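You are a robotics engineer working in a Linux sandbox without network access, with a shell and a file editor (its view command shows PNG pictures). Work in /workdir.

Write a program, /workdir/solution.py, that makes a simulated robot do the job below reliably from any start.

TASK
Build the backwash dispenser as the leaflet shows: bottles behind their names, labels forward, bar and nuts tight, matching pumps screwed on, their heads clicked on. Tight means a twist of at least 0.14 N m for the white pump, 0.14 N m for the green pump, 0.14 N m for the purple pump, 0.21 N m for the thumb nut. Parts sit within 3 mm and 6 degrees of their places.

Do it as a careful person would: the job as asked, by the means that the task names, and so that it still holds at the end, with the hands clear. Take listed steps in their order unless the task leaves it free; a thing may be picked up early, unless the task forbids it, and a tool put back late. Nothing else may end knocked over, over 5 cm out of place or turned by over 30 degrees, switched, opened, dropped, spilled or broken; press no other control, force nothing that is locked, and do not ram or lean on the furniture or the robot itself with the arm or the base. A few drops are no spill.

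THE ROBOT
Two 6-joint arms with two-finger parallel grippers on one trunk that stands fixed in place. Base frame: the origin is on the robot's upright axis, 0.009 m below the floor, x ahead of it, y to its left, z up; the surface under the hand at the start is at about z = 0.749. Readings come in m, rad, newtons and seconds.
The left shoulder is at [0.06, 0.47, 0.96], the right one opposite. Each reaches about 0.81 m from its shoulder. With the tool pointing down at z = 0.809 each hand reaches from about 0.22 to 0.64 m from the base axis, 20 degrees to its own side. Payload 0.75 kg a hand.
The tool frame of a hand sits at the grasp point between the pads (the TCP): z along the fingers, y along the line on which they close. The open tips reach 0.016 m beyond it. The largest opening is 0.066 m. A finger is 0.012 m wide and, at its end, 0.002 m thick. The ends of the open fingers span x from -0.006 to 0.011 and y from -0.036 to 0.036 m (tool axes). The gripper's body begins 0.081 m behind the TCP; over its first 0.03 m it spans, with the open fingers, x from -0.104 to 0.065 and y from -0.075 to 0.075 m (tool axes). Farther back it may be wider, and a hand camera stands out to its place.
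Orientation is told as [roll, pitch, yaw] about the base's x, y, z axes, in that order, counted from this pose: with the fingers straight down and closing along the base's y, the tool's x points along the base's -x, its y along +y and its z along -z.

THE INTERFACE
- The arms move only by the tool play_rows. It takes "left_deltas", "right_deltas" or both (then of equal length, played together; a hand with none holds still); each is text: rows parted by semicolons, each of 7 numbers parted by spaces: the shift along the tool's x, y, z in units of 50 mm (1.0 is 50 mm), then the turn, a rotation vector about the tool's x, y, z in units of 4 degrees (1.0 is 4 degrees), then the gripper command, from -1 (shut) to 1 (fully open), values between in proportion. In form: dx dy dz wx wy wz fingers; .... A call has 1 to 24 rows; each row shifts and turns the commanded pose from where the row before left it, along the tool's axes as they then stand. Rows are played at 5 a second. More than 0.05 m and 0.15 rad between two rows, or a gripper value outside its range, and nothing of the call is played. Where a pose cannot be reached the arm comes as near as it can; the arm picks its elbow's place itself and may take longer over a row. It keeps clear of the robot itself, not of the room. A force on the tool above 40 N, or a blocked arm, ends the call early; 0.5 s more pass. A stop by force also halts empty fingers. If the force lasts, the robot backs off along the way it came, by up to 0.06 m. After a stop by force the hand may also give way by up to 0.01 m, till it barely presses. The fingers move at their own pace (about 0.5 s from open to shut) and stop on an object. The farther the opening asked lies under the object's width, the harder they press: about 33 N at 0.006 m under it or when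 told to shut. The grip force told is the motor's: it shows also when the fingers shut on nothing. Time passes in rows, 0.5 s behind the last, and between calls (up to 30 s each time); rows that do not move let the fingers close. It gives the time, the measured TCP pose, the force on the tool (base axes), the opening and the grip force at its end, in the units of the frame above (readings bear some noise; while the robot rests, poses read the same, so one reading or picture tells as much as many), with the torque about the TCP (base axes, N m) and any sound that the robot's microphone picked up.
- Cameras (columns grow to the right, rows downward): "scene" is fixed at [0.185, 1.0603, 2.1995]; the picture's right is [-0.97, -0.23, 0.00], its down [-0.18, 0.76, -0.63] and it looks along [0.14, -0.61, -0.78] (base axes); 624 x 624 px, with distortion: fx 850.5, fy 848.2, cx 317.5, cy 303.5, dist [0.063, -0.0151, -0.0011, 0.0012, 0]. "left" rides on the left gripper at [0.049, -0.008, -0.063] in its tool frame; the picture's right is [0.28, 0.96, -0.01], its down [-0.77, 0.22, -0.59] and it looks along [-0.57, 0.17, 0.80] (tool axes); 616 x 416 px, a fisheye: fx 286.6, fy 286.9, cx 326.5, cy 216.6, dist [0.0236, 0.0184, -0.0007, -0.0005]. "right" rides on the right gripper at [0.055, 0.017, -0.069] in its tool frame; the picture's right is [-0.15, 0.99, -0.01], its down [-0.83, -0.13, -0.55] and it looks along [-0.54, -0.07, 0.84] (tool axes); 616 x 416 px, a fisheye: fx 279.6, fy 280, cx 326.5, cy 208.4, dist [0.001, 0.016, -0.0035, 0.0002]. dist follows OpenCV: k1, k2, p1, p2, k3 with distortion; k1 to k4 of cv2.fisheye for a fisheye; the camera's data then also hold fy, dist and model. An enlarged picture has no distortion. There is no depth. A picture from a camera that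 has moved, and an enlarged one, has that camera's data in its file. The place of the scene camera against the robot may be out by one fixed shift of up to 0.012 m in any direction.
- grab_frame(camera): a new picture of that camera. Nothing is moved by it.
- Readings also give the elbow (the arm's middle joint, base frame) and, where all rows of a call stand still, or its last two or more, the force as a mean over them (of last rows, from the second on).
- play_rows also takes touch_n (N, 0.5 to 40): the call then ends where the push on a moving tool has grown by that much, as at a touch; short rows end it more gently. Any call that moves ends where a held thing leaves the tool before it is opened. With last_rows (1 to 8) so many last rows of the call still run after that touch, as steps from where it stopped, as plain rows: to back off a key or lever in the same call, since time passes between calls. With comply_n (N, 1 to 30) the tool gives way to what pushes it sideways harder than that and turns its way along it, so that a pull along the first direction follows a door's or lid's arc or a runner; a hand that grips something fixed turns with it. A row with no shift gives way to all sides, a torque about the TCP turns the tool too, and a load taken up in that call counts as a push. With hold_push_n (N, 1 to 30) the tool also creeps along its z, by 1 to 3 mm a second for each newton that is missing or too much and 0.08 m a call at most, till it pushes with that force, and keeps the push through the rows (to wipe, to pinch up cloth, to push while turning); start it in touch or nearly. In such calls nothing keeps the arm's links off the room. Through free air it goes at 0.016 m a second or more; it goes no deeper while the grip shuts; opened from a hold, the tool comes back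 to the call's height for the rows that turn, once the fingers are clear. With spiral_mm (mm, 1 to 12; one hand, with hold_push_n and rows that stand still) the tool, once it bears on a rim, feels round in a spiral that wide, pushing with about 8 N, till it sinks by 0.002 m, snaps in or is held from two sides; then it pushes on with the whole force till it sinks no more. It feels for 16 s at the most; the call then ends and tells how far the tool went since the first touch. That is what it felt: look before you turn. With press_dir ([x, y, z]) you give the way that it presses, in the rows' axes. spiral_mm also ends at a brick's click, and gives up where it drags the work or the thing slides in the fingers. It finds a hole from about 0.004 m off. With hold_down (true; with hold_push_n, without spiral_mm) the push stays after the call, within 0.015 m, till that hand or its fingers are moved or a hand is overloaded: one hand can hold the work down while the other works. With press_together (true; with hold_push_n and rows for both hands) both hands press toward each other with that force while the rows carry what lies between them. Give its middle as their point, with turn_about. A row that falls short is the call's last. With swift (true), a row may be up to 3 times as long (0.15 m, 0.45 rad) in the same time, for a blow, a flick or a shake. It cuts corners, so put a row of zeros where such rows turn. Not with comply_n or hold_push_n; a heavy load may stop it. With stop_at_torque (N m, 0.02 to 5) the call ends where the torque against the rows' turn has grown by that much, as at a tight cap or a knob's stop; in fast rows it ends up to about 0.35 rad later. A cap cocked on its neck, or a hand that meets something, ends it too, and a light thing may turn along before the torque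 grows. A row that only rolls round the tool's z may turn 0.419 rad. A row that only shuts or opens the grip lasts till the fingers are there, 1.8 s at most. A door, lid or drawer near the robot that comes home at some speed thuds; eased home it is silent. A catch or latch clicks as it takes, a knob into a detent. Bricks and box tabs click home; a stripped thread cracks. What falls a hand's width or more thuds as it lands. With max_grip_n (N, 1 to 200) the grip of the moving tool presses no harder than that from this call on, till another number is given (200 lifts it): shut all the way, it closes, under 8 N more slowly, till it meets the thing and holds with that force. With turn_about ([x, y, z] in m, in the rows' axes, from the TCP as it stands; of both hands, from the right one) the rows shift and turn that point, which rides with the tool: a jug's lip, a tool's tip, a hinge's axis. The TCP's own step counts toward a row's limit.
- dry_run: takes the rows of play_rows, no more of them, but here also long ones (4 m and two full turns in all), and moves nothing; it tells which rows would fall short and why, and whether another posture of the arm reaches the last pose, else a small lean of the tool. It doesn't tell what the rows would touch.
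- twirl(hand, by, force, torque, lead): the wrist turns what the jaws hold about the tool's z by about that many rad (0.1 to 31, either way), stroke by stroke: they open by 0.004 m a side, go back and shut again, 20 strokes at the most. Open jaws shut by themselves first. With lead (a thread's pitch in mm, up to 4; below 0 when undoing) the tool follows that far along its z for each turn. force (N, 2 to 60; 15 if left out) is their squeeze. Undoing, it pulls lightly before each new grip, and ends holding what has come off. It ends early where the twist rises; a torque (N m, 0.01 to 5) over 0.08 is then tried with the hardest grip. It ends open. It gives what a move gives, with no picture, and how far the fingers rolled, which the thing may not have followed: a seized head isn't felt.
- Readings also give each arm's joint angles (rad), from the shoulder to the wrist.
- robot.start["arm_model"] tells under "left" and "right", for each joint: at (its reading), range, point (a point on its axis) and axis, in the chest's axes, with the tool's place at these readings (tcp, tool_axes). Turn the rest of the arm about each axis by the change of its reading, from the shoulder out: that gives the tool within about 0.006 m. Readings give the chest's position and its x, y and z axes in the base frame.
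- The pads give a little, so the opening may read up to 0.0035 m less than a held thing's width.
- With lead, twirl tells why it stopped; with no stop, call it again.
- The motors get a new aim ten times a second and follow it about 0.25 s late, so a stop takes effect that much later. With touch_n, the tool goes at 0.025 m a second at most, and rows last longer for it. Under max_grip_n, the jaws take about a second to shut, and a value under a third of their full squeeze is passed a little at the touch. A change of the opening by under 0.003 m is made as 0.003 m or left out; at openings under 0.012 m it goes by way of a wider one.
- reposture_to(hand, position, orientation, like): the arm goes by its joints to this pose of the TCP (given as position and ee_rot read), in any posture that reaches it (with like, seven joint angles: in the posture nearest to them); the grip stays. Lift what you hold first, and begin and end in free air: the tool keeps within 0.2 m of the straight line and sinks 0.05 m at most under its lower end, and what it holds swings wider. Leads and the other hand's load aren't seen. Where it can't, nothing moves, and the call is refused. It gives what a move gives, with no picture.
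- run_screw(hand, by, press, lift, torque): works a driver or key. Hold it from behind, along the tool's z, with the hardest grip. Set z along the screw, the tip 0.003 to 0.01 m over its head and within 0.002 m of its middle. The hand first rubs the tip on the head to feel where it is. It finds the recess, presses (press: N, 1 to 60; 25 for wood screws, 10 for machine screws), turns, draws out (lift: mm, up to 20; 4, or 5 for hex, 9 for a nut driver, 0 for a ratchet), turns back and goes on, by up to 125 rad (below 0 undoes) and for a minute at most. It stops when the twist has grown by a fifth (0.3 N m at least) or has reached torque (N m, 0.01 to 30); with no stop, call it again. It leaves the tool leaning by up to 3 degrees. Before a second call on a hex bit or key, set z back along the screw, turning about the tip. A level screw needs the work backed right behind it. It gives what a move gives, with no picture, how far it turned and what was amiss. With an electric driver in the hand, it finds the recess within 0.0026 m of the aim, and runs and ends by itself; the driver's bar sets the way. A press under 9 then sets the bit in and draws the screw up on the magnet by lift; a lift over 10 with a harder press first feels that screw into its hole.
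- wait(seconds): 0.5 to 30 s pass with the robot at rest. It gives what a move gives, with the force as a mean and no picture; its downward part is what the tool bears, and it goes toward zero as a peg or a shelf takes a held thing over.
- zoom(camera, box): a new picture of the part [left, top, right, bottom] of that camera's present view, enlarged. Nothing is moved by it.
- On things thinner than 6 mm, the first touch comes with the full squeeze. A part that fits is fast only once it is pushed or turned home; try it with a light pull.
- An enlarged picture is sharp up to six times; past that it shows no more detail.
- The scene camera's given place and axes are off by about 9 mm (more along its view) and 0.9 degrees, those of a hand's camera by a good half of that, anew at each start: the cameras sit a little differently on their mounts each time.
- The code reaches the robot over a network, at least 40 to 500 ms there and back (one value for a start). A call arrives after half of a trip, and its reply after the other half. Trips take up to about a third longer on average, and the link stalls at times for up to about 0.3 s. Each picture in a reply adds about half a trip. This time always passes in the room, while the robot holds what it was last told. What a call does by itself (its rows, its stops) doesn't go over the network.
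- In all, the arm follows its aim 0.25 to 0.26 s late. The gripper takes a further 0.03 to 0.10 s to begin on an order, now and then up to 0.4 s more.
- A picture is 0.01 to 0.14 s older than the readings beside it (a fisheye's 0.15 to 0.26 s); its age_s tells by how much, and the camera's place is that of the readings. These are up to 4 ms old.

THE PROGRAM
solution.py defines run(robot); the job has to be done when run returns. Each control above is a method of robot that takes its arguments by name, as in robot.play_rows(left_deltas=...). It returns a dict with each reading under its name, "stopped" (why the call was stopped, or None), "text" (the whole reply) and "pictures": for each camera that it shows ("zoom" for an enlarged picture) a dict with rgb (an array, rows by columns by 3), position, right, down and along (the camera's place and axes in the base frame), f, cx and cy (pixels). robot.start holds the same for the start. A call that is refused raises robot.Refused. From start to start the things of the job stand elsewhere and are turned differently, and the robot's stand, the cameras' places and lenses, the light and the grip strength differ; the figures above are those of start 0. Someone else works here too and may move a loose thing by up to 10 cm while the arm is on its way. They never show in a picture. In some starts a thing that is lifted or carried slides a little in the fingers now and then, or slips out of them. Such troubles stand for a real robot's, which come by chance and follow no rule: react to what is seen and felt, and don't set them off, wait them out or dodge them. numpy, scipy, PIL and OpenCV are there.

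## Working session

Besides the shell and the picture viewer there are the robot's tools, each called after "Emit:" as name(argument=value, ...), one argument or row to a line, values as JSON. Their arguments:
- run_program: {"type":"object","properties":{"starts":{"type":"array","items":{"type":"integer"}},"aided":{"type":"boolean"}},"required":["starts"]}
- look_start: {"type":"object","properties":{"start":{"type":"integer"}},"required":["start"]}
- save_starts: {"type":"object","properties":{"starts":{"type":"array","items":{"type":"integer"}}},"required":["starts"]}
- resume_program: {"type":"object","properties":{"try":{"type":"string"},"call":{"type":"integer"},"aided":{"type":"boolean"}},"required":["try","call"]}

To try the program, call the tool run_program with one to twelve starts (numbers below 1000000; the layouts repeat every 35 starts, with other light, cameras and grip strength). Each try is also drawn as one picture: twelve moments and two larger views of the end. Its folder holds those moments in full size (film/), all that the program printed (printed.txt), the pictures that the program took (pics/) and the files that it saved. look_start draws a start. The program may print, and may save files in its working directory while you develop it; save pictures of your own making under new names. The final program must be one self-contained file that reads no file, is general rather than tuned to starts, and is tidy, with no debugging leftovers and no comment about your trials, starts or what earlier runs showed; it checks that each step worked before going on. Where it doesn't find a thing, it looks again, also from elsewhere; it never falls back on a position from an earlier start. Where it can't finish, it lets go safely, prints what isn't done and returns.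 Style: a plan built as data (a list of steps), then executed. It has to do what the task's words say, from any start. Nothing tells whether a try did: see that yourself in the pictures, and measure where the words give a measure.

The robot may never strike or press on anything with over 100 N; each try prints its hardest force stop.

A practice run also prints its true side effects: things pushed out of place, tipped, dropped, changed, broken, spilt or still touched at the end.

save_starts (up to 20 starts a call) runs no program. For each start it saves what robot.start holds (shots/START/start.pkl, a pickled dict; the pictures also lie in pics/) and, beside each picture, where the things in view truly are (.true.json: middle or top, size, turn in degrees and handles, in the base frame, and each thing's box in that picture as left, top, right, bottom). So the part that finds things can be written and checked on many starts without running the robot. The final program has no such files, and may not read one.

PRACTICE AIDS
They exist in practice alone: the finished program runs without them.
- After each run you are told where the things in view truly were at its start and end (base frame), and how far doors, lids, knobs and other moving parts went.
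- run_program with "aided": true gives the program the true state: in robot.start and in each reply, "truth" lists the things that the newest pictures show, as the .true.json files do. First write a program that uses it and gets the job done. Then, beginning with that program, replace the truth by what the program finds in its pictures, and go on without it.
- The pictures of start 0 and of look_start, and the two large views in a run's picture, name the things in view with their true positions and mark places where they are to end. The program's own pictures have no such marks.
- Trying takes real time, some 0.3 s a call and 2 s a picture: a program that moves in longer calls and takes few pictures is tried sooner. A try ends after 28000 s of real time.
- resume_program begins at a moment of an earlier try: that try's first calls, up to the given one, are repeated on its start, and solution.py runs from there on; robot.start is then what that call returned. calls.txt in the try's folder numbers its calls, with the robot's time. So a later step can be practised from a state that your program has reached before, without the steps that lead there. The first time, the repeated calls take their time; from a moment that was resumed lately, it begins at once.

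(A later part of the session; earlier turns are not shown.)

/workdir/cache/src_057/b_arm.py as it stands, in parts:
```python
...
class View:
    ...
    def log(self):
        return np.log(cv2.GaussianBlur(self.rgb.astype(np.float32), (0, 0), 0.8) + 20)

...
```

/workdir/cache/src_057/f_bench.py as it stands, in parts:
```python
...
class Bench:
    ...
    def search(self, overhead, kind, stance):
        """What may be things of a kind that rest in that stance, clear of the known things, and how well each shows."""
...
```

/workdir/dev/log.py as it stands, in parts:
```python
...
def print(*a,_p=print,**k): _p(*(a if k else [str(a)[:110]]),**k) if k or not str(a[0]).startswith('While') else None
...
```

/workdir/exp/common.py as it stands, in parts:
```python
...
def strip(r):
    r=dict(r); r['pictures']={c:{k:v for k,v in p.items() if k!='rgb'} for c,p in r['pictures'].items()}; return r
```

Emit:
run_program(
  starts=[130,131,132,133,134,135,136,137,138,139,140,141],
  aided=true,
)

```text
start 130: the program ran to its end; ended at 2303 s after 1630 calls; force stops 0; side effects: none; picture: runs/057_start130/film.png
truly, at the start (base frame, m): dispenser base middle [0.503, -0.137, 0.795], turned -31.0 degrees; white shampoo bottle middle [0.604, 0.064, 0.794], turned -137.0 degrees; green conditioner bottle middle [0.675, 0.186, 0.794], turned 114.0 degrees; purple toner bottle middle [0.646, 0.323, 0.794], turned -100.0 degrees; locking bar middle [0.483, 0.145, 0.745], turned 77.0 degrees; white pump middle [0.579, -0.376, 0.812], turned 121.0 degrees; white pump head middle [0.418, -0.29, 0.742], turned -106.0 degrees; green pump middle [0.588, -0.443, 0.812], turned -103.0 degrees; green pump head middle [0.397, -0.422, 0.742],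 turned -110.0 degrees; purple pump middle [0.57, -0.31, 0.812], turned 54.0 degrees; purple pump head middle [0.386, -0.49, 0.742], turned 111.0 degrees; thumb nut middle [0.473, -0.267, 0.738], turned -74.0 degrees; thumb nut middle [0.33, -0.242, 0.738], turned -83.0 degrees; bar rest middle [0.478, 0.143, 0.736], turned -113.0 degrees
truly, at the end (base frame, m): dispenser base middle [0.364, -0.099, 0.795], turned -94.0 degrees; white shampoo bottle middle [0.369, -0.018, 0.807], turned -94.0 degrees; green conditioner bottle middle [0.364, -0.098, 0.807], turned -94.0 degrees; purple toner bottle middle [0.359, -0.179, 0.807], turned -94.0 degrees; locking bar middle [0.364, -0.1, 0.845], turned -94.0 degrees; white pump middle [0.369, -0.018, 0.83], turned -131.0 degrees; white pump head middle [0.358, -0.017, 0.896], turned -95.0 degrees; green pump middle [0.364, -0.098, 0.83], turned 6.0 degrees; green pump head middle [0.353, -0.097, 0.896], turned -94.0 degrees; purple pump middle [0.359, -0.179, 0.83], turned 143.0 degrees; purple pump head middle [0.348, -0.178, 0.896], turned -94.0 degrees; thumb nut middle [0.375, 0.05, 0.855], turned 68.0 degrees; thumb nut middle [0.354, -0.247, 0.855], turned 171.0 degrees

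start 131: the program ran to its end; ended at 2271 s after 1347 calls; force stops 0; side effects: none; picture: runs/057_start131/film.png
truly, at the start (base frame, m): dispenser base middle [0.456, -0.101, 0.792], turned -91.0 degrees; white shampoo bottle middle [0.379, 0.195, 0.79], turned -25.0 degrees; green conditioner bottle middle [0.413, 0.34, 0.79], turned -83.0 degrees; purple toner bottle middle [0.502, 0.096, 0.79], turned 99.0 degrees; locking bar middle [0.286, 0.188, 0.749], turned 84.0 degrees; white pump middle [0.475, -0.381, 0.806], turned -178.0 degrees; white pump head middle [0.308, -0.349, 0.744], turned -61.0 degrees; green pump middle [0.505, -0.496, 0.806], turned -7.0 degrees; green pump head middle [0.277, -0.463, 0.744], turned -128.0 degrees; purple pump middle [0.49, -0.439, 0.806], turned -130.0 degrees; purple pump head middle [0.375, -0.395, 0.744], turned 127.0 degrees; thumb nut middle [0.262, -0.229, 0.74], turned -63.0 degrees; thumb nut middle [0.359, -0.271, 0.74], turned 109.0 degrees; bar rest middle [0.289, 0.189, 0.74], turned -89.0 degrees; pump stand middle [0.49, -0.439, 0.782], turned -75.0 degrees; leaflet middle [0.724, -0.139, 0.864], turned -90.0 degrees
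truly, at the end (base frame, m): dispenser base middle [0.336, -0.031, 0.792], turned -102.0 degrees; white shampoo bottle middle [0.35, 0.039, 0.802], turned -101.0 degrees; green conditioner bottle middle [0.336, -0.03, 0.802], turned -102.0 degrees; purple toner bottle middle [0.322, -0.1, 0.802], turned -102.0 degrees; locking bar middle [0.335, -0.031, 0.835], turned -102.0 degrees; white pump middle [0.35, 0.039, 0.822], turned -22.0 degrees; white pump head middle [0.34, 0.042, 0.88], turned -103.0 degrees; green pump middle [0.336, -0.03, 0.822], turned 177.0 degrees; green pump head middle [0.326, -0.029, 0.881], turned -101.0 degrees; purple pump middle [0.322, -0.1, 0.822], turned 35.0 degrees; purple pump head middle [0.312, -0.098, 0.88], turned -103.0 degrees; thumb nut middle [0.309, -0.16, 0.845], turned 126.0 degrees; thumb nut middle [0.362, 0.098, 0.845], turned -66.0 degrees

start 132: the program ran to its end; ended at 2184 s after 1479 calls; force stops 0; side effects: none; picture: runs/057_start132/film.png
truly, at the start (base frame, m): dispenser base middle [0.519, 0.025, 0.796], turned 166.0 degrees; white shampoo bottle middle [0.656, 0.496, 0.794], turned -108.0 degrees; green conditioner bottle middle [0.601, 0.375, 0.794], turned -45.0 degrees; purple toner bottle middle [0.642, 0.275, 0.794], turned 84.0 degrees; locking bar middle [0.511, 0.319, 0.748], turned -82.0 degrees; white pump middle [0.591, -0.297, 0.811], turned 54.0 degrees; white pump head middle [0.498, -0.291, 0.743], turned -11.0 degrees; green pump middle [0.566, -0.357, 0.811], turned 110.0 degrees; green pump head middle [0.314, -0.34, 0.743], turned -149.0 degrees; purple pump middle [0.616, -0.236, 0.811], turned 29.0 degrees; purple pump head middle [0.464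, -0.225, 0.743], turned 34.0 degrees; thumb nut middle [0.42, -0.134, 0.739], turned -106.0 degrees; thumb nut middle [0.335, -0.172, 0.739], turned -106.0 degrees; pump stand middle [0.591, -0.297, 0.785], turned -112.0 degrees
truly, at the end (base frame, m): dispenser base middle [0.339, -0.035, 0.796], turned -94.0 degrees; white shampoo bottle middle [0.344, 0.044, 0.807], turned -94.0 degrees; green conditioner bottle middle [0.339, -0.035, 0.807], turned -94.0 degrees; purple toner bottle middle [0.334, -0.113, 0.807], turned -94.0 degrees; locking bar middle [0.338, -0.035, 0.843], turned -94.0 degrees; white pump middle [0.344, 0.044, 0.829], turned 46.0 degrees; white pump head middle [0.333, 0.045, 0.893], turned -94.0 degrees; green pump middle [0.339, -0.035, 0.829], turned 96.0 degrees; green pump head middle [0.328, -0.034, 0.893], turned -94.0 degrees; purple pump middle [0.334, -0.113, 0.829], turned 20.0 degrees; purple pump head middle [0.322, -0.112, 0.893], turned -94.0 degrees; thumb nut middle [0.349, 0.11, 0.854], turned 168.0 degrees; thumb nut middle [0.329, -0.18, 0.854], turned 76.0 degrees

start 133: the program ran to its end; ended at 2516 s after 1622 calls; force stops 0; side effects: none; picture: runs/057_start133/film.png
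truly, at the start (base frame, m): dispenser base middle [0.468, -0.074, 0.806], turned -3.0 degrees; white shampoo bottle middle [0.52, 0.372, 0.805], turned -75.0 degrees; green conditioner bottle middle [0.572, 0.254, 0.805], turned 68.0 degrees; purple toner bottle middle [0.612, 0.122, 0.805], turned -116.0 degrees; locking bar middle [0.403, 0.145, 0.764], turned 77.0 degrees; white pump middle [0.587, -0.328, 0.821], turned 23.0 degrees; white pump head middle [0.444, -0.193, 0.76], turned -76.0 degrees; green pump middle [0.578, -0.386, 0.821], turned 158.0 degrees; green pump head middle [0.433, -0.408, 0.76], turned -94.0 degrees; purple pump middle [0.596, -0.271, 0.821], turned 60.0 degrees; purple pump head middle [0.319, -0.38, 0.76], turned -101.0 degrees; thumb nut middle [0.494, -0.246, 0.756], turned -70.0 degrees; thumb nut middle [0.293, -0.258, 0.756], turned -95.0 degrees; bar rest middle [0.4, 0.147, 0.755], turned -105.0 degrees; pump stand middle [0.587, -0.328, 0.797], turned -99.0 degrees
truly, at the end (base frame, m): dispenser base middle [0.283, -0.052, 0.806], turned 88.0 degrees; white shampoo bottle middle [0.281, -0.122, 0.816], turned 88.0 degrees; green conditioner bottle middle [0.284, -0.052, 0.816], turned 88.0 degrees; purple toner bottle middle [0.286, 0.018, 0.816], turned 88.0 degrees; locking bar middle [0.282, -0.053, 0.849], turned 88.0 degrees; white pump middle [0.281, -0.122, 0.836], turned 123.0 degrees; white pump head middle [0.291, -0.123, 0.894], turned 87.0 degrees; green pump middle [0.284, -0.052, 0.836], turned -140.0 degrees; green pump head middle [0.294, -0.052, 0.894], turned 88.0 degrees; purple pump middle [0.286, 0.018, 0.836], turned 166.0 degrees; purple pump head middle [0.296, 0.018, 0.894], turned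 88.0 degrees; thumb nut middle [0.278, -0.182, 0.858], turned 168.0 degrees; thumb nut middle [0.288, 0.077, 0.858], turned -105.0 degrees

start 134: the program ran to its end; ended at 2312 s after 1575 calls; force stops 0; side effects: none; picture: runs/057_start134/film.png
truly, at the start (base frame, m): dispenser base middle [0.551, -0.061, 0.8], turned 96.0 degrees; white shampoo bottle middle [0.542, 0.258, 0.798], turned -90.0 degrees; green conditioner bottle middle [0.54, 0.388, 0.798], turned 83.0 degrees; purple toner bottle middle [0.449, 0.231, 0.798], turned -137.0 degrees; locking bar middle [0.358, 0.262, 0.751], turned 86.0 degrees; white pump middle [0.603, -0.397, 0.816], turned 44.0 degrees; white pump head middle [0.407, -0.293, 0.747], turned -58.0 degrees; green pump middle [0.581, -0.459, 0.816], turned 161.0 degrees; green pump head middle [0.359, -0.39, 0.747], turned -61.0 degrees; purple pump middle [0.624, -0.334, 0.816], turned -61.0 degrees; purple pump head middle [0.431, -0.426, 0.747], turned -71.0 degrees; thumb nut middle [0.302, -0.115, 0.743], turned -120.0 degrees; thumb nut middle [0.361, -0.241, 0.743], turned -82.0 degrees; bar rest middle [0.353, 0.262, 0.742], turned -107.0 degrees
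truly, at the end (base frame, m): dispenser base middle [0.36, -0.012, 0.8], turned 117.0 degrees; white shampoo bottle middle [0.397, -0.082, 0.811], turned 117.0 degrees; green conditioner bottle middle [0.36, -0.011, 0.811], turned 117.0 degrees; purple toner bottle middle [0.324, 0.058, 0.811], turned 117.0 degrees; locking bar middle [0.361, -0.013, 0.848], turned 117.0 degrees; white pump middle [0.397, -0.082, 0.834], turned 31.0 degrees; white pump head middle [0.407, -0.077, 0.899], turned 118.0 degrees; green pump middle [0.36, -0.011, 0.834], turned 160.0 degrees; green pump head middle [0.37, -0.006, 0.898], turned 117.0 degrees; purple pump middle [0.324, 0.058, 0.834], turned -66.0 degrees; purple pump head middle [0.334, 0.064, 0.899], turned 119.0 degrees; thumb nut middle [0.293, 0.118, 0.859], turned 20.0 degrees; thumb nut middle [0.427, -0.142, 0.859], turned -126.0 degrees

start 135: the program ran to its end; ended at 2408 s after 1491 calls; force stops 0; side effects: none; picture: runs/057_start135/film.png
truly, at the start (base frame, m): dispenser base middle [0.575, 0.02, 0.808], turned -86.0 degrees; white shampoo bottle middle [0.515, 0.406, 0.807], turned -56.0 degrees; green conditioner bottle middle [0.657, 0.265, 0.807], turned -159.0 degrees; purple toner bottle middle [0.531, 0.279, 0.807], turned -71.0 degrees; locking bar middle [0.419, 0.25, 0.761], turned -91.0 degrees; white pump middle [0.559, -0.213, 0.824], turned -3.0 degrees; white pump head middle [0.412, -0.126, 0.756], turned 20.0 degrees; green pump middle [0.554, -0.343, 0.824], turned 100.0 degrees; green pump head middle [0.355, -0.265, 0.756], turned -135.0 degrees; purple pump middle [0.557, -0.278, 0.824], turned 67.0 degrees; purple pump head middle [0.433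, -0.081, 0.756], turned -84.0 degrees; thumb nut middle [0.364, -0.368, 0.753], turned -105.0 degrees; thumb nut middle [0.406, -0.218, 0.753], turned -60.0 degrees; bar rest middle [0.417, 0.255, 0.752], turned -91.0 degrees; pump stand middle [0.557, -0.278, 0.798], turned -93.0 degrees
truly, at the end (base frame, m): dispenser base middle [0.353, 0.007, 0.808], turned -79.0 degrees; white shampoo bottle middle [0.339, 0.085, 0.819], turned -79.0 degrees; green conditioner bottle middle [0.353, 0.008, 0.819], turned -80.0 degrees; purple toner bottle middle [0.367, -0.07, 0.819], turned -80.0 degrees; locking bar middle [0.353, 0.008, 0.856], turned -79.0 degrees; white pump middle [0.339, 0.085, 0.842], turned -42.0 degrees; white pump head middle [0.328, 0.083, 0.906], turned -80.0 degrees; green pump middle [0.353, 0.008, 0.842], turned 74.0 degrees; green pump head middle [0.342, 0.005, 0.906], turned -79.0 degrees; purple pump middle [0.367, -0.07, 0.842], turned 30.0 degrees; purple pump head middle [0.356, -0.072, 0.906], turned -79.0 degrees; thumb nut middle [0.381, -0.135, 0.867], turned 143.0 degrees; thumb nut middle [0.326, 0.149, 0.867], turned 96.0 degrees

start 136: the program ran to its end; ended at 2118 s after 1517 calls; force stops 0; side effects: none; picture: runs/057_start136/film.png
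truly, at the start (base frame, m): dispenser base middle [0.519, 0.004, 0.813], turned -177.0 degrees; white shampoo bottle middle [0.614, 0.421, 0.811], turned -67.0 degrees; green conditioner bottle middle [0.602, 0.317, 0.811], turned 170.0 degrees; purple toner bottle middle [0.524, 0.391, 0.811], turned -71.0 degrees; locking bar middle [0.43, 0.353, 0.763], turned 124.0 degrees; white pump middle [0.659, -0.281, 0.829], turned -113.0 degrees; white pump head middle [0.447, -0.127, 0.759], turned 111.0 degrees; green pump middle [0.638, -0.343, 0.829], turned 132.0 degrees; green pump head middle [0.539, -0.196, 0.759], turned -72.0 degrees; purple pump middle [0.68, -0.218, 0.829], turned -131.0 degrees; purple pump head middle [0.511, -0.262, 0.759], turned -85.0 degrees; thumb nut middle [0.482, -0.373, 0.756], turned 9.0 degrees; thumb nut middle [0.433, -0.237, 0.756], turned -92.0 degrees; bar rest middle [0.432, 0.358, 0.754], turned -74.0 degrees
truly, at the end (base frame, m): dispenser base middle [0.365, 0.009, 0.813], turned 94.0 degrees; white shampoo bottle middle [0.371, -0.07, 0.824], turned 94.0 degrees; green conditioner bottle middle [0.364, 0.009, 0.824], turned 94.0 degrees; purple toner bottle middle [0.359, 0.088, 0.824], turned 93.0 degrees; locking bar middle [0.364, 0.008, 0.861], turned 94.0 degrees; white pump middle [0.371, -0.07, 0.847], turned 48.0 degrees; white pump head middle [0.382, -0.07, 0.912], turned 93.0 degrees; green pump middle [0.364, 0.009, 0.847], turned -78.0 degrees; green pump head middle [0.376, 0.01, 0.911], turned 95.0 degrees; purple pump middle [0.359, 0.088, 0.847], turned 0.0 degrees; purple pump head middle [0.37, 0.09, 0.912], turned 94.0 degrees; thumb nut middle [0.355, 0.155, 0.872], turned -31.0 degrees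; thumb nut middle [0.375, -0.138, 0.872], turned 73.0 degrees

start 137: the program ran to its end; ended at 2514 s after 1460 calls; force stops 0; side effects: none; picture: runs/057_start137/film.png
truly, at the start (base frame, m): dispenser base middle [0.485, -0.047, 0.804], turned 20.0 degrees; white shampoo bottle middle [0.583, 0.234, 0.803], turned -88.0 degrees; green conditioner bottle middle [0.601, 0.318, 0.803], turned -125.0 degrees; purple toner bottle middle [0.605, 0.432, 0.803], turned -119.0 degrees; locking bar middle [0.424, 0.261, 0.755], turned 81.0 degrees; white pump middle [0.631, -0.335, 0.82], turned -125.0 degrees; white pump head middle [0.513, -0.243, 0.751], turned -13.0 degrees; green pump middle [0.65, -0.399, 0.82], turned -1.0 degrees; green pump head middle [0.45, -0.417, 0.751], turned -56.0 degrees; purple pump middle [0.613, -0.272, 0.82], turned -75.0 degrees; purple pump head middle [0.359, -0.335, 0.751], turned 154.0 degrees; thumb nut middle [0.338, -0.269, 0.747], turned -39.0 degrees; thumb nut middle [0.323, -0.208, 0.747], turned -104.0 degrees; bar rest middle [0.426, 0.256, 0.746], turned -111.0 degrees
truly, at the end (base frame, m): dispenser base middle [0.333, -0.072, 0.804], turned 94.0 degrees; white shampoo bottle middle [0.34, -0.151, 0.816], turned 94.0 degrees; green conditioner bottle middle [0.334, -0.071, 0.816], turned 94.0 degrees; purple toner bottle middle [0.328, 0.007, 0.816], turned 94.0 degrees; locking bar middle [0.333, -0.072, 0.853], turned 94.0 degrees; white pump middle [0.34, -0.151, 0.838], turned -143.0 degrees; white pump head middle [0.351, -0.151, 0.904], turned 94.0 degrees; green pump middle [0.334, -0.071, 0.838], turned -19.0 degrees; green pump head middle [0.345, -0.071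, 0.904], turned 94.0 degrees; purple pump middle [0.328, 0.007, 0.838], turned -101.0 degrees; purple pump head middle [0.339, 0.008, 0.904], turned 93.0 degrees; thumb nut middle [0.322, 0.075, 0.864], turned 174.0 degrees; thumb nut middle [0.344, -0.219, 0.864], turned 125.0 degrees

start 138: the program ran to its end; ended at 2037 s after 1291 calls; force stops 0; side effects: none; picture: runs/057_start138/film.png
truly, at the start (base frame, m): dispenser base middle [0.473, 0.011, 0.808], turned 177.0 degrees; white shampoo bottle middle [0.526, 0.185, 0.806], turned -42.0 degrees; green conditioner bottle middle [0.636, 0.39, 0.806], turned 170.0 degrees; purple toner bottle middle [0.619, 0.266, 0.806], turned 86.0 degrees; locking bar middle [0.429, 0.264, 0.764], turned 78.0 degrees; white pump middle [0.472, -0.323, 0.822], turned 174.0 degrees; white pump head middle [0.312, -0.266, 0.76], turned 65.0 degrees; green pump middle [0.514, -0.366, 0.822], turned 70.0 degrees; green pump head middle [0.398, -0.227, 0.76], turned 94.0 degrees; purple pump middle [0.555, -0.409, 0.822], turned -65.0 degrees; purple pump head middle [0.263, -0.389, 0.76], turned -80.0 degrees; thumb nut middle [0.354, -0.139, 0.756], turned -65.0 degrees; thumb nut middle [0.447, -0.198, 0.756], turned -59.0 degrees; bar rest middle [0.425, 0.261, 0.755], turned -112.0 degrees; pump stand middle [0.514, -0.366, 0.798], turned -46.0 degrees
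truly, at the end (base frame, m): dispenser base middle [0.327, -0.039, 0.808], turned -108.0 degrees; white shampoo bottle middle [0.349, 0.03, 0.818], turned -108.0 degrees; green conditioner bottle middle [0.327, -0.038, 0.818], turned -108.0 degrees; purple toner bottle middle [0.306, -0.107, 0.818], turned -108.0 degrees; locking bar middle [0.326, -0.039, 0.851], turned 72.0 degrees; white pump middle [0.349, 0.03, 0.838], turned -156.0 degrees; white pump head middle [0.339, 0.033, 0.897], turned -108.0 degrees; green pump middle [0.327, -0.038, 0.838], turned 160.0 degrees; green pump head middle [0.317, -0.035, 0.897], turned -109.0 degrees; purple pump middle [0.306, -0.107, 0.838], turned 32.0 degrees; purple pump head middle [0.296, -0.104, 0.897], turned -107.0 degrees; thumb nut middle [0.367, 0.088, 0.861], turned -62.0 degrees; thumb nut middle [0.286, -0.165, 0.861], turned -141.0 degrees

start 139: the program ran to its end; ended at 2430 s after 1774 calls; force stops 0; side effects: none; picture: runs/057_start139/film.png
truly, at the start (base frame, m): dispenser base middle [0.493, -0.002, 0.792], turned -96.0 degrees; white shampoo bottle middle [0.562, 0.223, 0.791], turned 65.0 degrees; green conditioner bottle middle [0.596, 0.327, 0.791], turned 103.0 degrees; purple toner bottle middle [0.552, 0.423, 0.791], turned -69.0 degrees; locking bar middle [0.419, 0.19, 0.747], turned 84.0 degrees; white pump middle [0.556, -0.296, 0.807], turned -177.0 degrees; white pump head middle [0.449, -0.28, 0.743], turned -85.0 degrees; green pump middle [0.612, -0.406, 0.807], turned 6.0 degrees; green pump head middle [0.449, -0.223, 0.743], turned -101.0 degrees; purple pump middle [0.584, -0.351, 0.807], turned 17.0 degrees; purple pump head middle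 [0.332, -0.348, 0.743], turned -159.0 degrees; thumb nut middle [0.346, -0.158, 0.74], turned -63.0 degrees; thumb nut middle [0.285, -0.287, 0.74], turned -104.0 degrees; bar rest middle [0.417, 0.188, 0.738], turned -103.0 degrees; pump stand middle [0.584, -0.351, 0.782], turned -63.0 degrees; leaflet middle [0.748, 0.09, 0.86], turned -103.0 degrees
truly, at the end (base frame, m): dispenser base middle [0.337, -0.022, 0.792], turned -101.0 degrees; white shampoo bottle middle [0.35, 0.05, 0.803], turned -101.0 degrees; green conditioner bottle middle [0.338, -0.022, 0.803], turned -101.0 degrees; purple toner bottle middle [0.324, -0.095, 0.803], turned -101.0 degrees; locking bar middle [0.336, -0.022, 0.837], turned -101.0 degrees; white pump middle [0.35, 0.05, 0.824], turned -86.0 degrees; white pump head middle [0.34, 0.053, 0.884], turned -102.0 degrees; green pump middle [0.338, -0.022, 0.824], turned 77.0 degrees; green pump head middle [0.327, -0.02, 0.884], turned -100.0 degrees; purple pump middle [0.324, -0.095, 0.824], turned 95.0 degrees; purple pump head middle [0.314, -0.093, 0.884], turned -100.0 degrees; thumb nut middle [0.312, -0.156, 0.847], turned -150.0 degrees; thumb nut middle [0.362, 0.112, 0.847], turned 135.0 degrees

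start 140: the program ran to its end; ended at 1899 s after 1276 calls; force stops 0; side effects: none; picture: runs/057_start140/film.png
truly, at the start (base frame, m): dispenser base middle [0.518, 0.0, 0.806], turned 124.0 degrees; white shampoo bottle middle [0.553, 0.294, 0.804], turned -109.0 degrees; green conditioner bottle middle [0.549, 0.153, 0.804], turned -88.0 degrees; purple toner bottle middle [0.638, 0.326, 0.804], turned -117.0 degrees; locking bar middle [0.46, 0.327, 0.765], turned 54.0 degrees; white pump middle [0.511, -0.311, 0.82], turned -93.0 degrees; white pump head middle [0.353, -0.396, 0.759], turned 76.0 degrees; green pump middle [0.494, -0.256, 0.82], turned -64.0 degrees; green pump head middle [0.293, -0.324, 0.759], turned -60.0 degrees; purple pump middle [0.529, -0.367, 0.82], turned -136.0 degrees; purple pump head middle [0.4, -0.267, 0.759], turned 116.0 degrees; thumb nut middle [0.314, -0.141, 0.756], turned -51.0 degrees; thumb nut middle [0.299, -0.248, 0.756], turned 93.0 degrees; pump stand middle [0.511, -0.311, 0.796], turned -73.0 degrees; bar rest middle [0.459, 0.333, 0.756], turned -104.0 degrees
truly, at the end (base frame, m): dispenser base middle [0.335, -0.025, 0.806], turned 100.0 degrees; white shampoo bottle middle [0.348, -0.094, 0.816], turned 100.0 degrees; green conditioner bottle middle [0.336, -0.025, 0.816], turned 100.0 degrees; purple toner bottle middle [0.323, 0.044, 0.816], turned 100.0 degrees; locking bar middle [0.335, -0.026, 0.848], turned -80.0 degrees; white pump middle [0.348, -0.094, 0.836], turned 42.0 degrees; white pump head middle [0.358, -0.092, 0.893], turned 99.0 degrees; green pump middle [0.336, -0.025, 0.836], turned 72.0 degrees; green pump head middle [0.346, -0.023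, 0.893], turned 101.0 degrees; purple pump middle [0.323, 0.044, 0.836], turned 29.0 degrees; purple pump head middle [0.333, 0.045, 0.893], turned 100.0 degrees; thumb nut middle [0.358, -0.153, 0.858], turned -99.0 degrees; thumb nut middle [0.313, 0.102, 0.858], turned -26.0 degrees

start 141: the program ran to its end; ended at 3044 s after 1688 calls; force stops 0; side effects: none; picture: runs/057_start141/film.png
truly, at the start (base frame, m): dispenser base middle [0.495, -0.051, 0.798], turned 15.0 degrees; white shampoo bottle middle [0.656, 0.163, 0.797], turned -56.0 degrees; green conditioner bottle middle [0.556, 0.375, 0.797], turned -100.0 degrees; purple toner bottle middle [0.511, 0.252, 0.797], turned -167.0 degrees; locking bar middle [0.427, 0.215, 0.752], turned 90.0 degrees; white pump middle [0.582, -0.284, 0.813], turned -144.0 degrees; white pump head middle [0.446, -0.264, 0.748], turned -98.0 degrees; green pump middle [0.542, -0.237, 0.813], turned -65.0 degrees; green pump head middle [0.385, -0.514, 0.748], turned -93.0 degrees; purple pump middle [0.622, -0.332, 0.813], turned 78.0 degrees; purple pump head middle [0.413, -0.315, 0.748], turned -125.0 degrees; thumb nut middle [0.32, -0.282, 0.745], turned 22.0 degrees; thumb nut middle [0.362, -0.393, 0.745], turned -84.0 degrees; pump stand middle [0.582, -0.284, 0.788], turned -50.0 degrees; bar rest middle [0.424, 0.215, 0.743], turned -90.0 degrees
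truly, at the end (base frame, m): dispenser base middle [0.343, -0.024, 0.798], turned 86.0 degrees; white shampoo bottle middle [0.338, -0.098, 0.809], turned 86.0 degrees; green conditioner bottle middle [0.344, -0.023, 0.809], turned 85.0 degrees; purple toner bottle middle [0.349, 0.051, 0.809], turned 86.0 degrees; locking bar middle [0.344, -0.023, 0.844], turned 86.0 degrees; white pump middle [0.338, -0.098, 0.83], turned 178.0 degrees; white pump head middle [0.349, -0.099, 0.892], turned 86.0 degrees; green pump middle [0.344, -0.023, 0.83], turned -113.0 degrees; green pump head middle [0.354, -0.024, 0.891], turned 86.0 degrees; purple pump middle [0.349, 0.051, 0.83], turned 48.0 degrees; purple pump head middle [0.36, 0.05, 0.892], turned 85.0 degrees; thumb nut middle [0.333, -0.161, 0.854], turned -116.0 degrees
```

```bash
cd /workdir; python3 sumlog.py 057 | grep -v 'first touch' | cut -c1-130 | head -70; python3 exp/bar.py 057; grep ' J thumb' runs/057_start141/log.txt; cat exp/tw.py
```

```text
== 130 1630/2302  15 click the purple head on cpu124 J12 ok
== 131 1347/2270  15 click the purple head on cpu113 J12 ok
    617 MOVED nut [ 439. -295. 740.] 0
    617 EXC the nut is not where it was
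== 132 1479/2184  15 click the purple head on cpu96 J12 ok
== 133 1622/2516  15 click the purple head on cpu97 J12 ok
    1112 EXC the green pump won't go in
== 134 1575/2312  15 click the purple head on cpu195 J12 ok
    90 MOVED purple toner bottle [ 4. -4. 0.] yaw 6.0 tilt 0 since 75
    545 !! (left hand): the held thing left the tool
    546 EXC the bar slipped out of the fingers
    1410 MOVED purple pump head [ 34. -53. 0.] yaw 11.0 tilt 0 since 1403
    1410 EXC the purple head is not where it was
== 135 1491/2408  15 click the purple head on cpu98 J12 ok
== 136 1517/2118  15 click the purple head on cpu96 J12 ok
== 137 1460/2514  15 click the purple head on cpu99 J12 ok
== 138 1291/2037  15 click the purple head on cpu86 J12 ok
== 139 1774/2430  15 click the purple head on cpu99 J12 BAD 1 ['head [74.8 -9.1  0.9] y1 t2']
    1112 EXC the white pump won't go in
== 140 1276/1899  15 click the purple head on cpu79 J12 ok
== 141 1688/3044  15 click the purple head on cpu318 J12 ok
    281,424 EXC the white bottle slipped out of the fingers
    423 !! (right hand): the held thing left the tool
    431 MOVED purple pump head [-28. 52. 1.] yaw -1.0 tilt 2 since 422
057_130 |l 0.5 0.43->0.64 off3 h10.8 NO JOG NO OK OK
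057_131 |l 0.0 0.36->0.57 off4 h4.6 OK OK
057_132 |l 0.2 0.48->0.58 off0 h9.0 NO JOG NO OK OK
057_133 |l 0.0 0.47->0.57 off67 h8.1 OK OK
057_134 |l 0.3 0.36->0.57 off2 EXC |l 0.2 0.36->0.57 off3 h0.5 OK OK
057_135 |l 0.2 0.34->0.55 off1 h20.5 f20 OK OK
057_136 |l 0.1 0.38->0.55 off2 h4.7 OK OK
057_137 |l 0.2 0.41->0.60 off69 h7.7 OK OK
057_138 |l 0.1 0.42->0.57 off68 h4.6 OK OK
057_139 |l 0.3 0.39->0.57 off4 h-0.1 OK OK
057_140 |l 0.0 0.42->0.56 off67 h4.2 OK OK
057_141 |l 0.2 0.49->0.57 off3 h26.5 h27.7 f19 NO JOG NO OK OK
1688/3044 J thumb nut [-137.4    0.4    0.3] 158 0
1688/3044 J thumb nut [138.4  -1.3   0.3] -68 0
import glob,re,sys,numpy as np
rows={'nut':[],'pump':[]}; free=[]
for f in sorted(sum([glob.glob('/workdir/runs/%s_start*/log.txt'%r) for r in sys.argv[1:]],[])):
    seq=[]; g=0
    for l in open(f):
        m=re.search(r'grasp w[\d.]+ g(\d+)',l)
        if m: g=int(m[1])
        m=re.search(r'roll (4.7\d) M(\S+)',l)
        if m: free.append(float(m[2]))
        if ' twist ' in l: seq.append([float(x) for x in l.split('twist')[1].split()])
        m=re.search(r'home (?:\w+ )?(nut|pump) True',l)
        if m and seq:
            best=max(max(np.convolve(s+[0,0],[1/3]*3,'valid')) for s in seq); b2=max(max(np.convolve(s+[0],[.5]*2,'valid')) for s in seq)
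            rows[m[1]].append((b2,f.split('/')[-2],g,seq)); seq=[]
print('free',np.mean(free),np.std(free),len(free))
for k,r in rows.items():
    r.sort(); print(k,len(r),np.percentile([x[0] for x in r],[0,10,50,90,100]))
    for x in r[:10 if k=='nut' else 4]: print('  %.3f'%x[0],x[1],'g',x[2],*x[3])
```

```bash
cd /workdir && python3 exp/tw.py 053 054 057 | cut -c1-260; N=26 W=230 ./lg 057 133 1000 1112 'lower|fit|!!|pick'
```

```text
free 0.042043596730245235 0.03374722927176833 734
nut 68 [0.295 0.325 0.34  0.365 0.4  ]
  0.295 053_start110 g 33 [0.19, 0.28, 0.31, 0.25, 0.21, 0.25, 0.18]
  0.320 053_start109 g 33 [0.1, 0.21, 0.29, 0.35]
  0.320 053_start112 g 23 [0.08, 0.19, 0.32, 0.29, 0.35]
  0.320 053_start109 g 33 [0.21, 0.28, 0.26, 0.28, 0.36]
  0.320 053_start97 g 33 [0.15, 0.3, 0.34]
  0.320 053_start97 g 33 [0.16, 0.21, 0.28, 0.32, 0.32]
  0.325 053_start113 g 32 [0.13, 0.24, 0.3, 0.35]
  0.325 053_start115 g 32 [0.11, 0.26, 0.29, 0.36]
  0.325 053_start113 g 32 [-0.01, 0.14, 0.28, 0.37]
  0.325 053_start117 g 31 [0.13, 0.22, 0.25, 0.27, 0.33, 0.32]
pump 100 [0.25  0.26  0.28  0.32  0.485]
  0.250 053_start109 g 34 [0.03, 0.02, 0.23, 0.27]
  0.250 053_start113 g 32 [-0.01, 0.0, 0.18, 0.32]
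  0.250 053_start115 g 32 [0.01, 0.03, 0.22, 0.25, 0.22, 0.25, 0.25]
  0.255 053_start111 g 28 [0.05, 0.05, 0.1, 0.24, 0.2, 0.21, 0.2, 0.23, 0.28]
1000 fit#109 green bottle 0.83 [0.1 -1.2 -0. -0. -0. 0.3] [286.1 -51.8 761.5] y88.5 t0.2 T[283 -54 817] y88 t1
1001 fit#110 green pump 0.78 [0.1 0.3 0.3 -1.6 -0.5 1.6] [285.6 -53.1 882.5] y58.5 t2.1 T[282 -56 859] y-143 t1
1016 lower m6.1 1.6/23.6 0.7/20.3 0.6/16.0 0.2/12.8 0.7/12.3 0.7/10.8 0.8/8.9 0.5/7.8 1.0/6.4 1.5/6.6 0.6/6.0 0.5/5.9 0.6/5.9 0.7/5.8 0.7/5.9 F [4.1 6.8 10.1]
1018 fit#111 green bottle 0.88 [0.2 1.3 0. 0. 0. -0.1] [286.3 -50.5 761.2] y88.5 t0.2 T[284 -53 816] y88 t0
1019 fit#112 green pump 0.77 [0.3 -0.1 0.1 -5.1 1.4 1.4] [286.4 -52.4 895.5] y58.2 t1.1 T[284 -54 873] y-143 t3
1031 lower m6.1 0.4/25.2 1.1/18.8 0.2/14.1 0.5/11.2 0.5/9.6 0.3/9.5 1.3/7.1 0.9/7.3 0.6/7.2 0.4/7.3 0.4/6.8 0.4/6.9 F [3.1 6. 10.6]
1033 fit#113 green bottle 0.82 [-0.1 -0.1 -0. 0. 0. -0.8] [286.2 -50.6 761.9] y88.4 t0.2 T[284 -53 816] y88 t0
1034 fit#114 green pump 0.79 [-0.1 -0.1 -0.3 -2.1 0.5 0.5] [286.8 -49.6 896.6] y58.5 t0.3 T[284 -52 873] y-143 t2
1045 lower m6.1 1.3/26.3 0.4/19.2 0.7/14.6 0.7/11.2 0.4/10.2 0.5/8.8 0.3/7.3 0.4/5.6 0.5/5.6 1.3/5.3 2.2/5.4 F [1.9 5.5 12.7]
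1047 fit#115 green bottle 0.83 [0.1 0.1 0. 0. 0. -0.2] [286.3 -50.5 761.2] y88.4 t0.2 T[284 -53 816] y87 t0
1048 fit#116 green pump 0.77 [-0. -0.1 0.4 -0.1 0.4 -0.5] [286.1 -52.8 887.7] y58.3 t0.9 T[283 -55 865] y-143 t1
1057 lower m6.1 1.1/26.2 0.5/20.1 0.7/16.7 0.2/13.2 0.2/11.3 0.4/10.1 0.5/8.3 0.5/7.1 1.0/7.3 F [2.5 5.9 11.1]
1059 fit#117 green bottle 0.85 [-0.2 0.5 -0. 0. 0. -0.8] [286.1 -50.1 762.4] y88.4 t0.2 T[283 -52 816] y88 t0
1060 fit#118 green pump 0.79 [0. 0.2 0.4 2.3 -1.3 0.2] [288.7 -51.2 897.3] y58.3 t2.6 T[287 -52 874] y-143 t4
1075 lower m6.1 1.2/26.3 0.5/20.0 0.2/14.9 0.8/11.7 0.5/9.1 0.6/7.7 0.2/7.3 0.5/7.2 0.1/6.1 0.9/6.2 1.3/6.1 0.9/6.2 0.9/6.2 0.3/6.2 0.4/6.0 F [4.9 6.6 11.4]
1077 fit#119 green bottle 0.80 [-0.8 -0.2 -0. -0. 0. -0.2] [285.3 -50.3 762.2] y88.4 t0.2 T[283 -52 816] y88 t0
1078 fit#120 green pump 0.78 [0.1 -0.3 -0.6 -4.1 1.1 1.1] [284.7 -51.3 892.1] y58.4 t0.6 T[282 -54 869] y-143 t1
1090 lower m6.1 1.4/25.4 1.0/19.7 0.2/15.0 0.2/11.5 0.7/8.9 0.7/8.0 0.8/8.3 0.4/8.2 0.2/7.8 0.3/6.2 0.4/6.0 1.1/5.3 F [1.6 3.8 11.3]
1092 fit#121 green bottle 0.83 [0.5 0.8 0. 0. -0. 0.2] [285.8 -49.5 761.4] y88.4 t0.2 T[283 -52 816] y88 t0
1093 fit#122 green pump 0.77 ALT8(0.75) [-0. -0.2 1. -44.8 25.4 -7.2] [286.8 -48.1 896.8] y57.6 t2.8 T[284 -51 874] y-144 t0
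1109 lower m6.1 1.3/23.8 0.6/19.4 0.5/15.9 0.4/12.9 0.4/11.7 0.9/9.6 0.9/8.6 1.3/7.4 0.6/7.1 0.4/7.3 0.6/7.1 0.5/7.0 0.3/7.2 0.4/7.4 0.6/7.2 0.4/7.1 F [4. 6. 10.4]
1111 fit#123 green bottle 0.74 [-0.2 -1.2 -0. -0. -0. 0.3] [285.6 -50.6 762.3] y88.4 t0.2 T[283 -53 816] y88 t0
1112 fit#124 green pump 0.74 [-0.4 0.1 -0.8 1. -1.9 1.4] [285. -53.8 894.3] y58.2 t1.5 T[283 -55 871] y-143 t3
```

```bash
cd /workdir && cat > exp/tries.py <<'E'
import re,glob,sys,collections
C=collections.defaultdict(collections.Counter); bad=[]; E=collections.Counter(); n=0
for r in sys.argv[1:]:
  for f in sorted(glob.glob('runs/%s_start*/log.txt'%r)):
    kind=None; k=0; n+=1
    for l in open(f):
        m=re.search(r' pick (?:\w+ )?(bottle|bar|nut|pump|head) (\w+) lean (\S+)',l)
        if m: kind=m[1]; k=None; info=m[2][0]+m[3]
        if ' grasp ' in l and k is None: k=0
        m=re.search(r'lower m(\S+)',l)
        if m and kind and k is not None and float(m[1])>0: k+=1
        if kind and k and (' seated ' in l or "won't go in" in l):
            C[kind][k+("won't" in l)]+=1
            if k>3: bad.append('%s@%s %s %s %d'%(f.split('/')[1].replace('start',''),l.split('/')[0],kind,info,k))
            kind=None
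        if 'EXC' in l: E[re.sub('white |green |purple |Setback |in recover ','',l.split('EXC ')[1].strip())]+=1
for k,c in C.items(): print(k,sorted(c.items()))
print(bad); print(n,E.most_common())
E
python3 exp/tries.py 052 053 054 057
```

```text
bottle [(1, 144), (2, 1)]
bar [(1, 44), (2, 4), (4, 2)]
nut [(1, 91), (7, 1)]
pump [(1, 122), (2, 12), (3, 1), (4, 1), (9, 2)]
head [(1, 130), (2, 2)]
['053_113@1200 pump r0.4 4', '054_118@597 bar l0.1 4', '054_120@746 bar r0.2 4', '057_133@1112 pump r0.1 8', '057_139@689 nut r0.0 7', '057_139@1112 pump r0.4 8']
48 [("the pump isn't screwed down", 10), ('the bottle is not where it was', 9), ('the head is not where it was', 5), ('the bottle slipped out of the fingers', 5), ('the nut is not where it was', 4), ('the bottle shows a blank side', 4), ("the bar doesn't sit right", 4), ('the nut slipped out of the fingers', 3), ("the nut isn't screwed down", 3), ("the head isn't clicked on", 2), ('the bar slipped out of the fingers', 2), ("the pump won't go in", 2), ("the nut doesn't lie in the fingers as it should", 1), ('Failed the bar is nowhere to be seen', 1), ('the fingers missed the bar', 1), ('the base is not where it was', 1), ("the bar didn't stay where it was put", 1), ('Failed the bottle is nowhere to be seen', 1), ('the bar is not where it was', 1), ('the stud is not where it was', 1)]
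```

```bash
cd /workdir && N=34 W=175 ./lg 057 139 975 1112 'lower|fit|!!|pick' | sed -E 's/lower m[0-9.]+ .* ([^ ]+ [^ ]+ [^ ]+ F)/lower \1/'; N=24 W=175 ./lg 057 139 570 690 'lower|fit|!!|pick' | sed -E 's/lower m[0-9.]+ .* ([^ ]+ [^ ]+ [^ ]+ F)/lower \1/'
```

```text
985 lower 0.5/6.7 0.6/6.8 0.9/6.7 F 
987 fit#106 white bottle 0.66 [0.1 -0.1 0. -0. 0. 0.1] [347.8 44.5 743.6] y-101.3 t0.4 T[351 50 803] y-100 t1
988 fit#107 white pump 0.76 [0. -0. -0.1 0.9 0.7 -1.6] [345.3 41.7 872.7] y33.1 t0.7 T[350 47 849] y-143 t2
1005 lower 1.5/6.9 0.9/6.9 0.7/6.9 F [5.9 11.2 8.1]
1007 fit#108 white bottle 0.60 [-0.2 -0.1 0. -0. 0. 0.1] [347.6 44.4 744.1] y-101.3 t0.4 T[351 50 803] y-100 t1
1008 fit#109 white pump 0.77 [0.1 0.2 0.1 0.4 -0.4 0.3] [344.7 42.5 868.7] y33.1 t1.3 T[349 46 845] y-143 t1
1026 lower 1.4/6.0 1.2/6.1 1.3/6.1 F [5.7 11.
1028 fit#110 white bottle 0.75 [0.3 0.1 0.1 -0. 0. -0.] [347.8 44.5 743.9] y-101.3 t0.4 T[351 50 803] y-100 t1
1029 fit#111 white pump 0.77 [-0.1 0. -0.2 -0.3 1.5 -1.7] [344. 40.2 878.] y33.4 t1.0 T[349 45 854] y-143 t2
1044 lower 0.2/6.3 0.3/6.2 0.3/6.3 F [5.4 12.4 6.7]
1046 fit#112 white bottle 0.73 [0.5 -0.3 0. -0. 0. -0.3] [348.3 44.2 743.7] y-101.4 t0.4 T[352 49 803] y-101 t1
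1047 fit#113 white pump 0.73 [0.1 -0.2 0.1 0.6 -0.2 -0.2] [346.9 42.4 882.2] y33.6 t0.5 T[351 47 859] y-142 t1
1065 lower 1.4/5.9 1.1/6.1 1.2/6.0 F [5.3 10.
1067 fit#114 white bottle 0.65 [-1.7 0.3 0. 0. -0. -0.3] [346.6 44.4 743.3] y-101.4 t0.4 T[350 50 803] y-101 t1
1068 fit#115 white pump 0.77 [0. 0.1 0. 0.3 -2.5 3.4] [344.1 42.4 866.1] y33.9 t1.4 T[349 46 842] y-142 t1
1086 lower 1.1/7.3 0.2/7.5 0.6/7.6 F [5.5 12
1088 fit#116 white bottle 0.65 [0.3 0.4 0. -0. 0. 0.9] [346.8 44.8 744.5] y-101.3 t0.4 T[350 50 803] y-101 t0
1089 fit#117 white pump 0.77 [-0. 0.1 0.1 -6.9 5.3 -2.7] [344.4 43.4 872.] y33.0 t0.6 T[349 48 849] y-143 t2
1109 lower m6.4 0.5/24.2 2.0/21.9 0.9/14.6 1.0/10.9 0.9/8.6 0.2/9.0 0.9/8.8 0.9/8.8 0.1/8.5 0.8/6.7 0.7/6.7 0.3/7.8 0.8/6.5 0.7/6.5 1.0/5.4 1.1/5.3 0.9/5.4 0.9/5.4 1.0/5.3 0.9
1111 fit#118 white bottle 0.74 [-0.3 -0.6 0. -0. 0. 0.] [346.5 44.3 743.3] y-101.3 t0.4 T[350 49 803] y-101 t1
1112 fit#119 white pump 0.74 [0.1 -0.1 -0.1 2.4 -2.2 1.4] [344. 41.8 866.4] y33.4 t1.9 T[349 47 843] y-142 t3
571 lower 0.1/5.1 0.5/1.5 0.7/-0.3 F [-6.6 -5.7 3.6]
575 fit#60 nut 0.84 [-1.1 -1.2 0.4 -7.1 7.7 0.7] [395.1 -250.5 761.] y-67.7 t0.9 T[402 -245 769] y-130 t0
577 fit#61 stud 0.77 [0.8 0.1 -0. 0. 0. 0.] [305.9 -160.9 839.5] y78.5 t0.0 
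578 fit#62 nut 0.90 [0.1 0.2 -0.2 2.1 -4.5 -0.5] [332.8 -190.1 893.7] y-49.5 t0.6 T[339 -186 901] y-112 t1
582 fit#63 stud 0.68 [-0. -0. 0.2 0. 0. 0.] [305.9 -160.9 839.7] y78.5 t0.0 
582 fit#64 stud 0.81 [-1.2 -0.6 -0.2 0. 0. 0.] [304.7 -161.5 839.5] y78.5 t0.0 
583 fit#65 nut 0.90 [-0. -0.3 -0.1 0.7 -2.7 1.1] [305.5 -161.5 878.9] y-49.0 t0.1 T[311 -158 887] y-112 t0
595 lower 0.4/6.7 0.5/6.0 0.4/5.8 F [3.9 3.7 13.1]
597 fit#66 stud 0.65 [-2. -1. -0. 0. 0. 0.] [302.7 -162.5 838.8] y78.5 t0.0 
598 fit#67 nut 0.89 [0. 0.2 0.6 11. -12.4 -1.3] [303. -161.9 876.] y-49.4 t0.6 T[309 -158 884] y-113 t1
612 lower 0.6/6.8 0.6/6.9 0.9/6.8 F [2.6 1.5 12.2]
614 fit#68 stud 0.00 NO [0. 0. 0. 0. 0. 0.] [302.7 -162.5 839.2] y78.5 t0.0 
615 fit#69 nut 0.88 [0.1 -0. 0.2 0.5 -1.5 0.4] [301.7 -163.7 872.4] y-49.2 t0.1 T[308 -160 881] y-113 t0
624 lower 0.3/7.2 0.1/6.6 0.4/6.7 F [1.9 2.8 12.7]
626 fit#70 stud 0.00 NO [0. 0. 0. 0. 0. 0.] [302.7 -162.5 839.5] y78.5 t0.0 
627 fit#71 nut 0.88 [-0.2 -0.1 -0.1 0.6 -2.6 -0.7] [303.7 -161.7 875.6] y-49.5 t1.2 T[309 -158 883] y-114 t1
637 lower 0.2/9.1 0.4/7.6 0.6/6.4 F [1.9 2.1 12.4]
639 fit#72 stud 0.00 NO [0. 0. 0. 0. 0. 0.] [302.7 -162.5 839.4] y78.5 t0.0 
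640 fit#73 nut 0.87 [-0. 0.1 0.1 0.3 -0.9 -0.5] [301.4 -164. 875.4] y-49.0 t0.3 T[307 -160 883] y-113 t0
657 lower 0.1/6.7 0.1/6.7 0.1/6.2 F [4.5 7.5 13.3]
659 fit#74 stud 0.00 NO [0. 0. 0. 0. 0. 0.] [302.7 -162.5 839.2] y78.5 t0.0 
660 fit#75 nut 0.90 [0.1 0.1 0.1 6.7 -6.5 0.2] [302. -165.4 872.8] y-49.0 t0.6 T[308 -162 881] y-114 t1
670 lower 0.1/7.7 0.2/6.7 0.3/6.6 F [2.3 2.7 11.9]
672 fit#76 stud 0.00 NO [0. 0. 0. 0. 0. 0.] [302.7 -162.5 839.3] y78.5 t0.0 
```

```bash
cd /workdir && grep -n "def swing(" -A22 src/*.py | cut -c1-170
```

```text
src/b_arm.py:152:    def swing(self, route, pace=0.04):
src/b_arm.py-153-        """Go through a list of joint postures, with a soft start and end."""
src/b_arm.py-154-        route = np.array([self.q] + list(route))
src/b_arm.py-155-        fine = np.vstack([np.linspace(a, b, 16, endpoint=False) for a, b in zip(route, route[1:])] + [route[-1:]])
src/b_arm.py-156-        poses = [self.pose_at(q) for q in fine]
src/b_arm.py-157-        twists = np.array([gap(a, b) for a, b in zip(poses, poses[1:])])
src/b_arm.py-158-        rows = np.append(0, np.cumsum(np.maximum(norm(twists[:, :3]) / pace, norm(twists[:, 3:]) / 0.135) + 1e-9))
src/b_arm.py-159-        speed = np.array([0.3, 0.7] + [1.0] * max(0, int(np.ceil(rows[-1] - 2.3))) + [0.75, 0.4, 0.15])
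src/b_arm.py-160-        marks = np.cumsum(speed) * rows[-1] / speed.sum()
src/b_arm.py-161-        turns = np.array([np.interp(marks, rows, fine[:, j]) for j in range(6)]).T - self.q
src/b_arm.py-162-        lead, stick = self.lead, 0.6 * self.stick
src/b_arm.py-163-        for turn, change in zip(turns, np.diff(turns, axis=0, prepend=0)):
src/b_arm.py-164-            lead = np.clip(lead + 2 * change, -stick, stick)
src/b_arm.py-165-            turn += lead - self.lead
src/b_arm.py-166-        return self.command(turns, rest=1)
src/b_arm.py-167-
src/b_arm.py-168-    def step(self, goal, pace=0.008):
src/b_arm.py-169-        """One short move to goal through free air. Each joint's friction is taken up first."""
src/b_arm.py-170-        target = self.chain.solve(inverse(self.foot()) @ goal, self.q + self.errors[:6])
src/b_arm.py-171-        if target is None:
src/b_arm.py-172-            return False
src/b_arm.py-173-        turn = target - self.errors[:6] - self.q
src/b_arm.py-174-        take_up = np.sign(turn) * np.maximum(0.85 * self.stick - np.sign(turn) * self.lead, 0)
```

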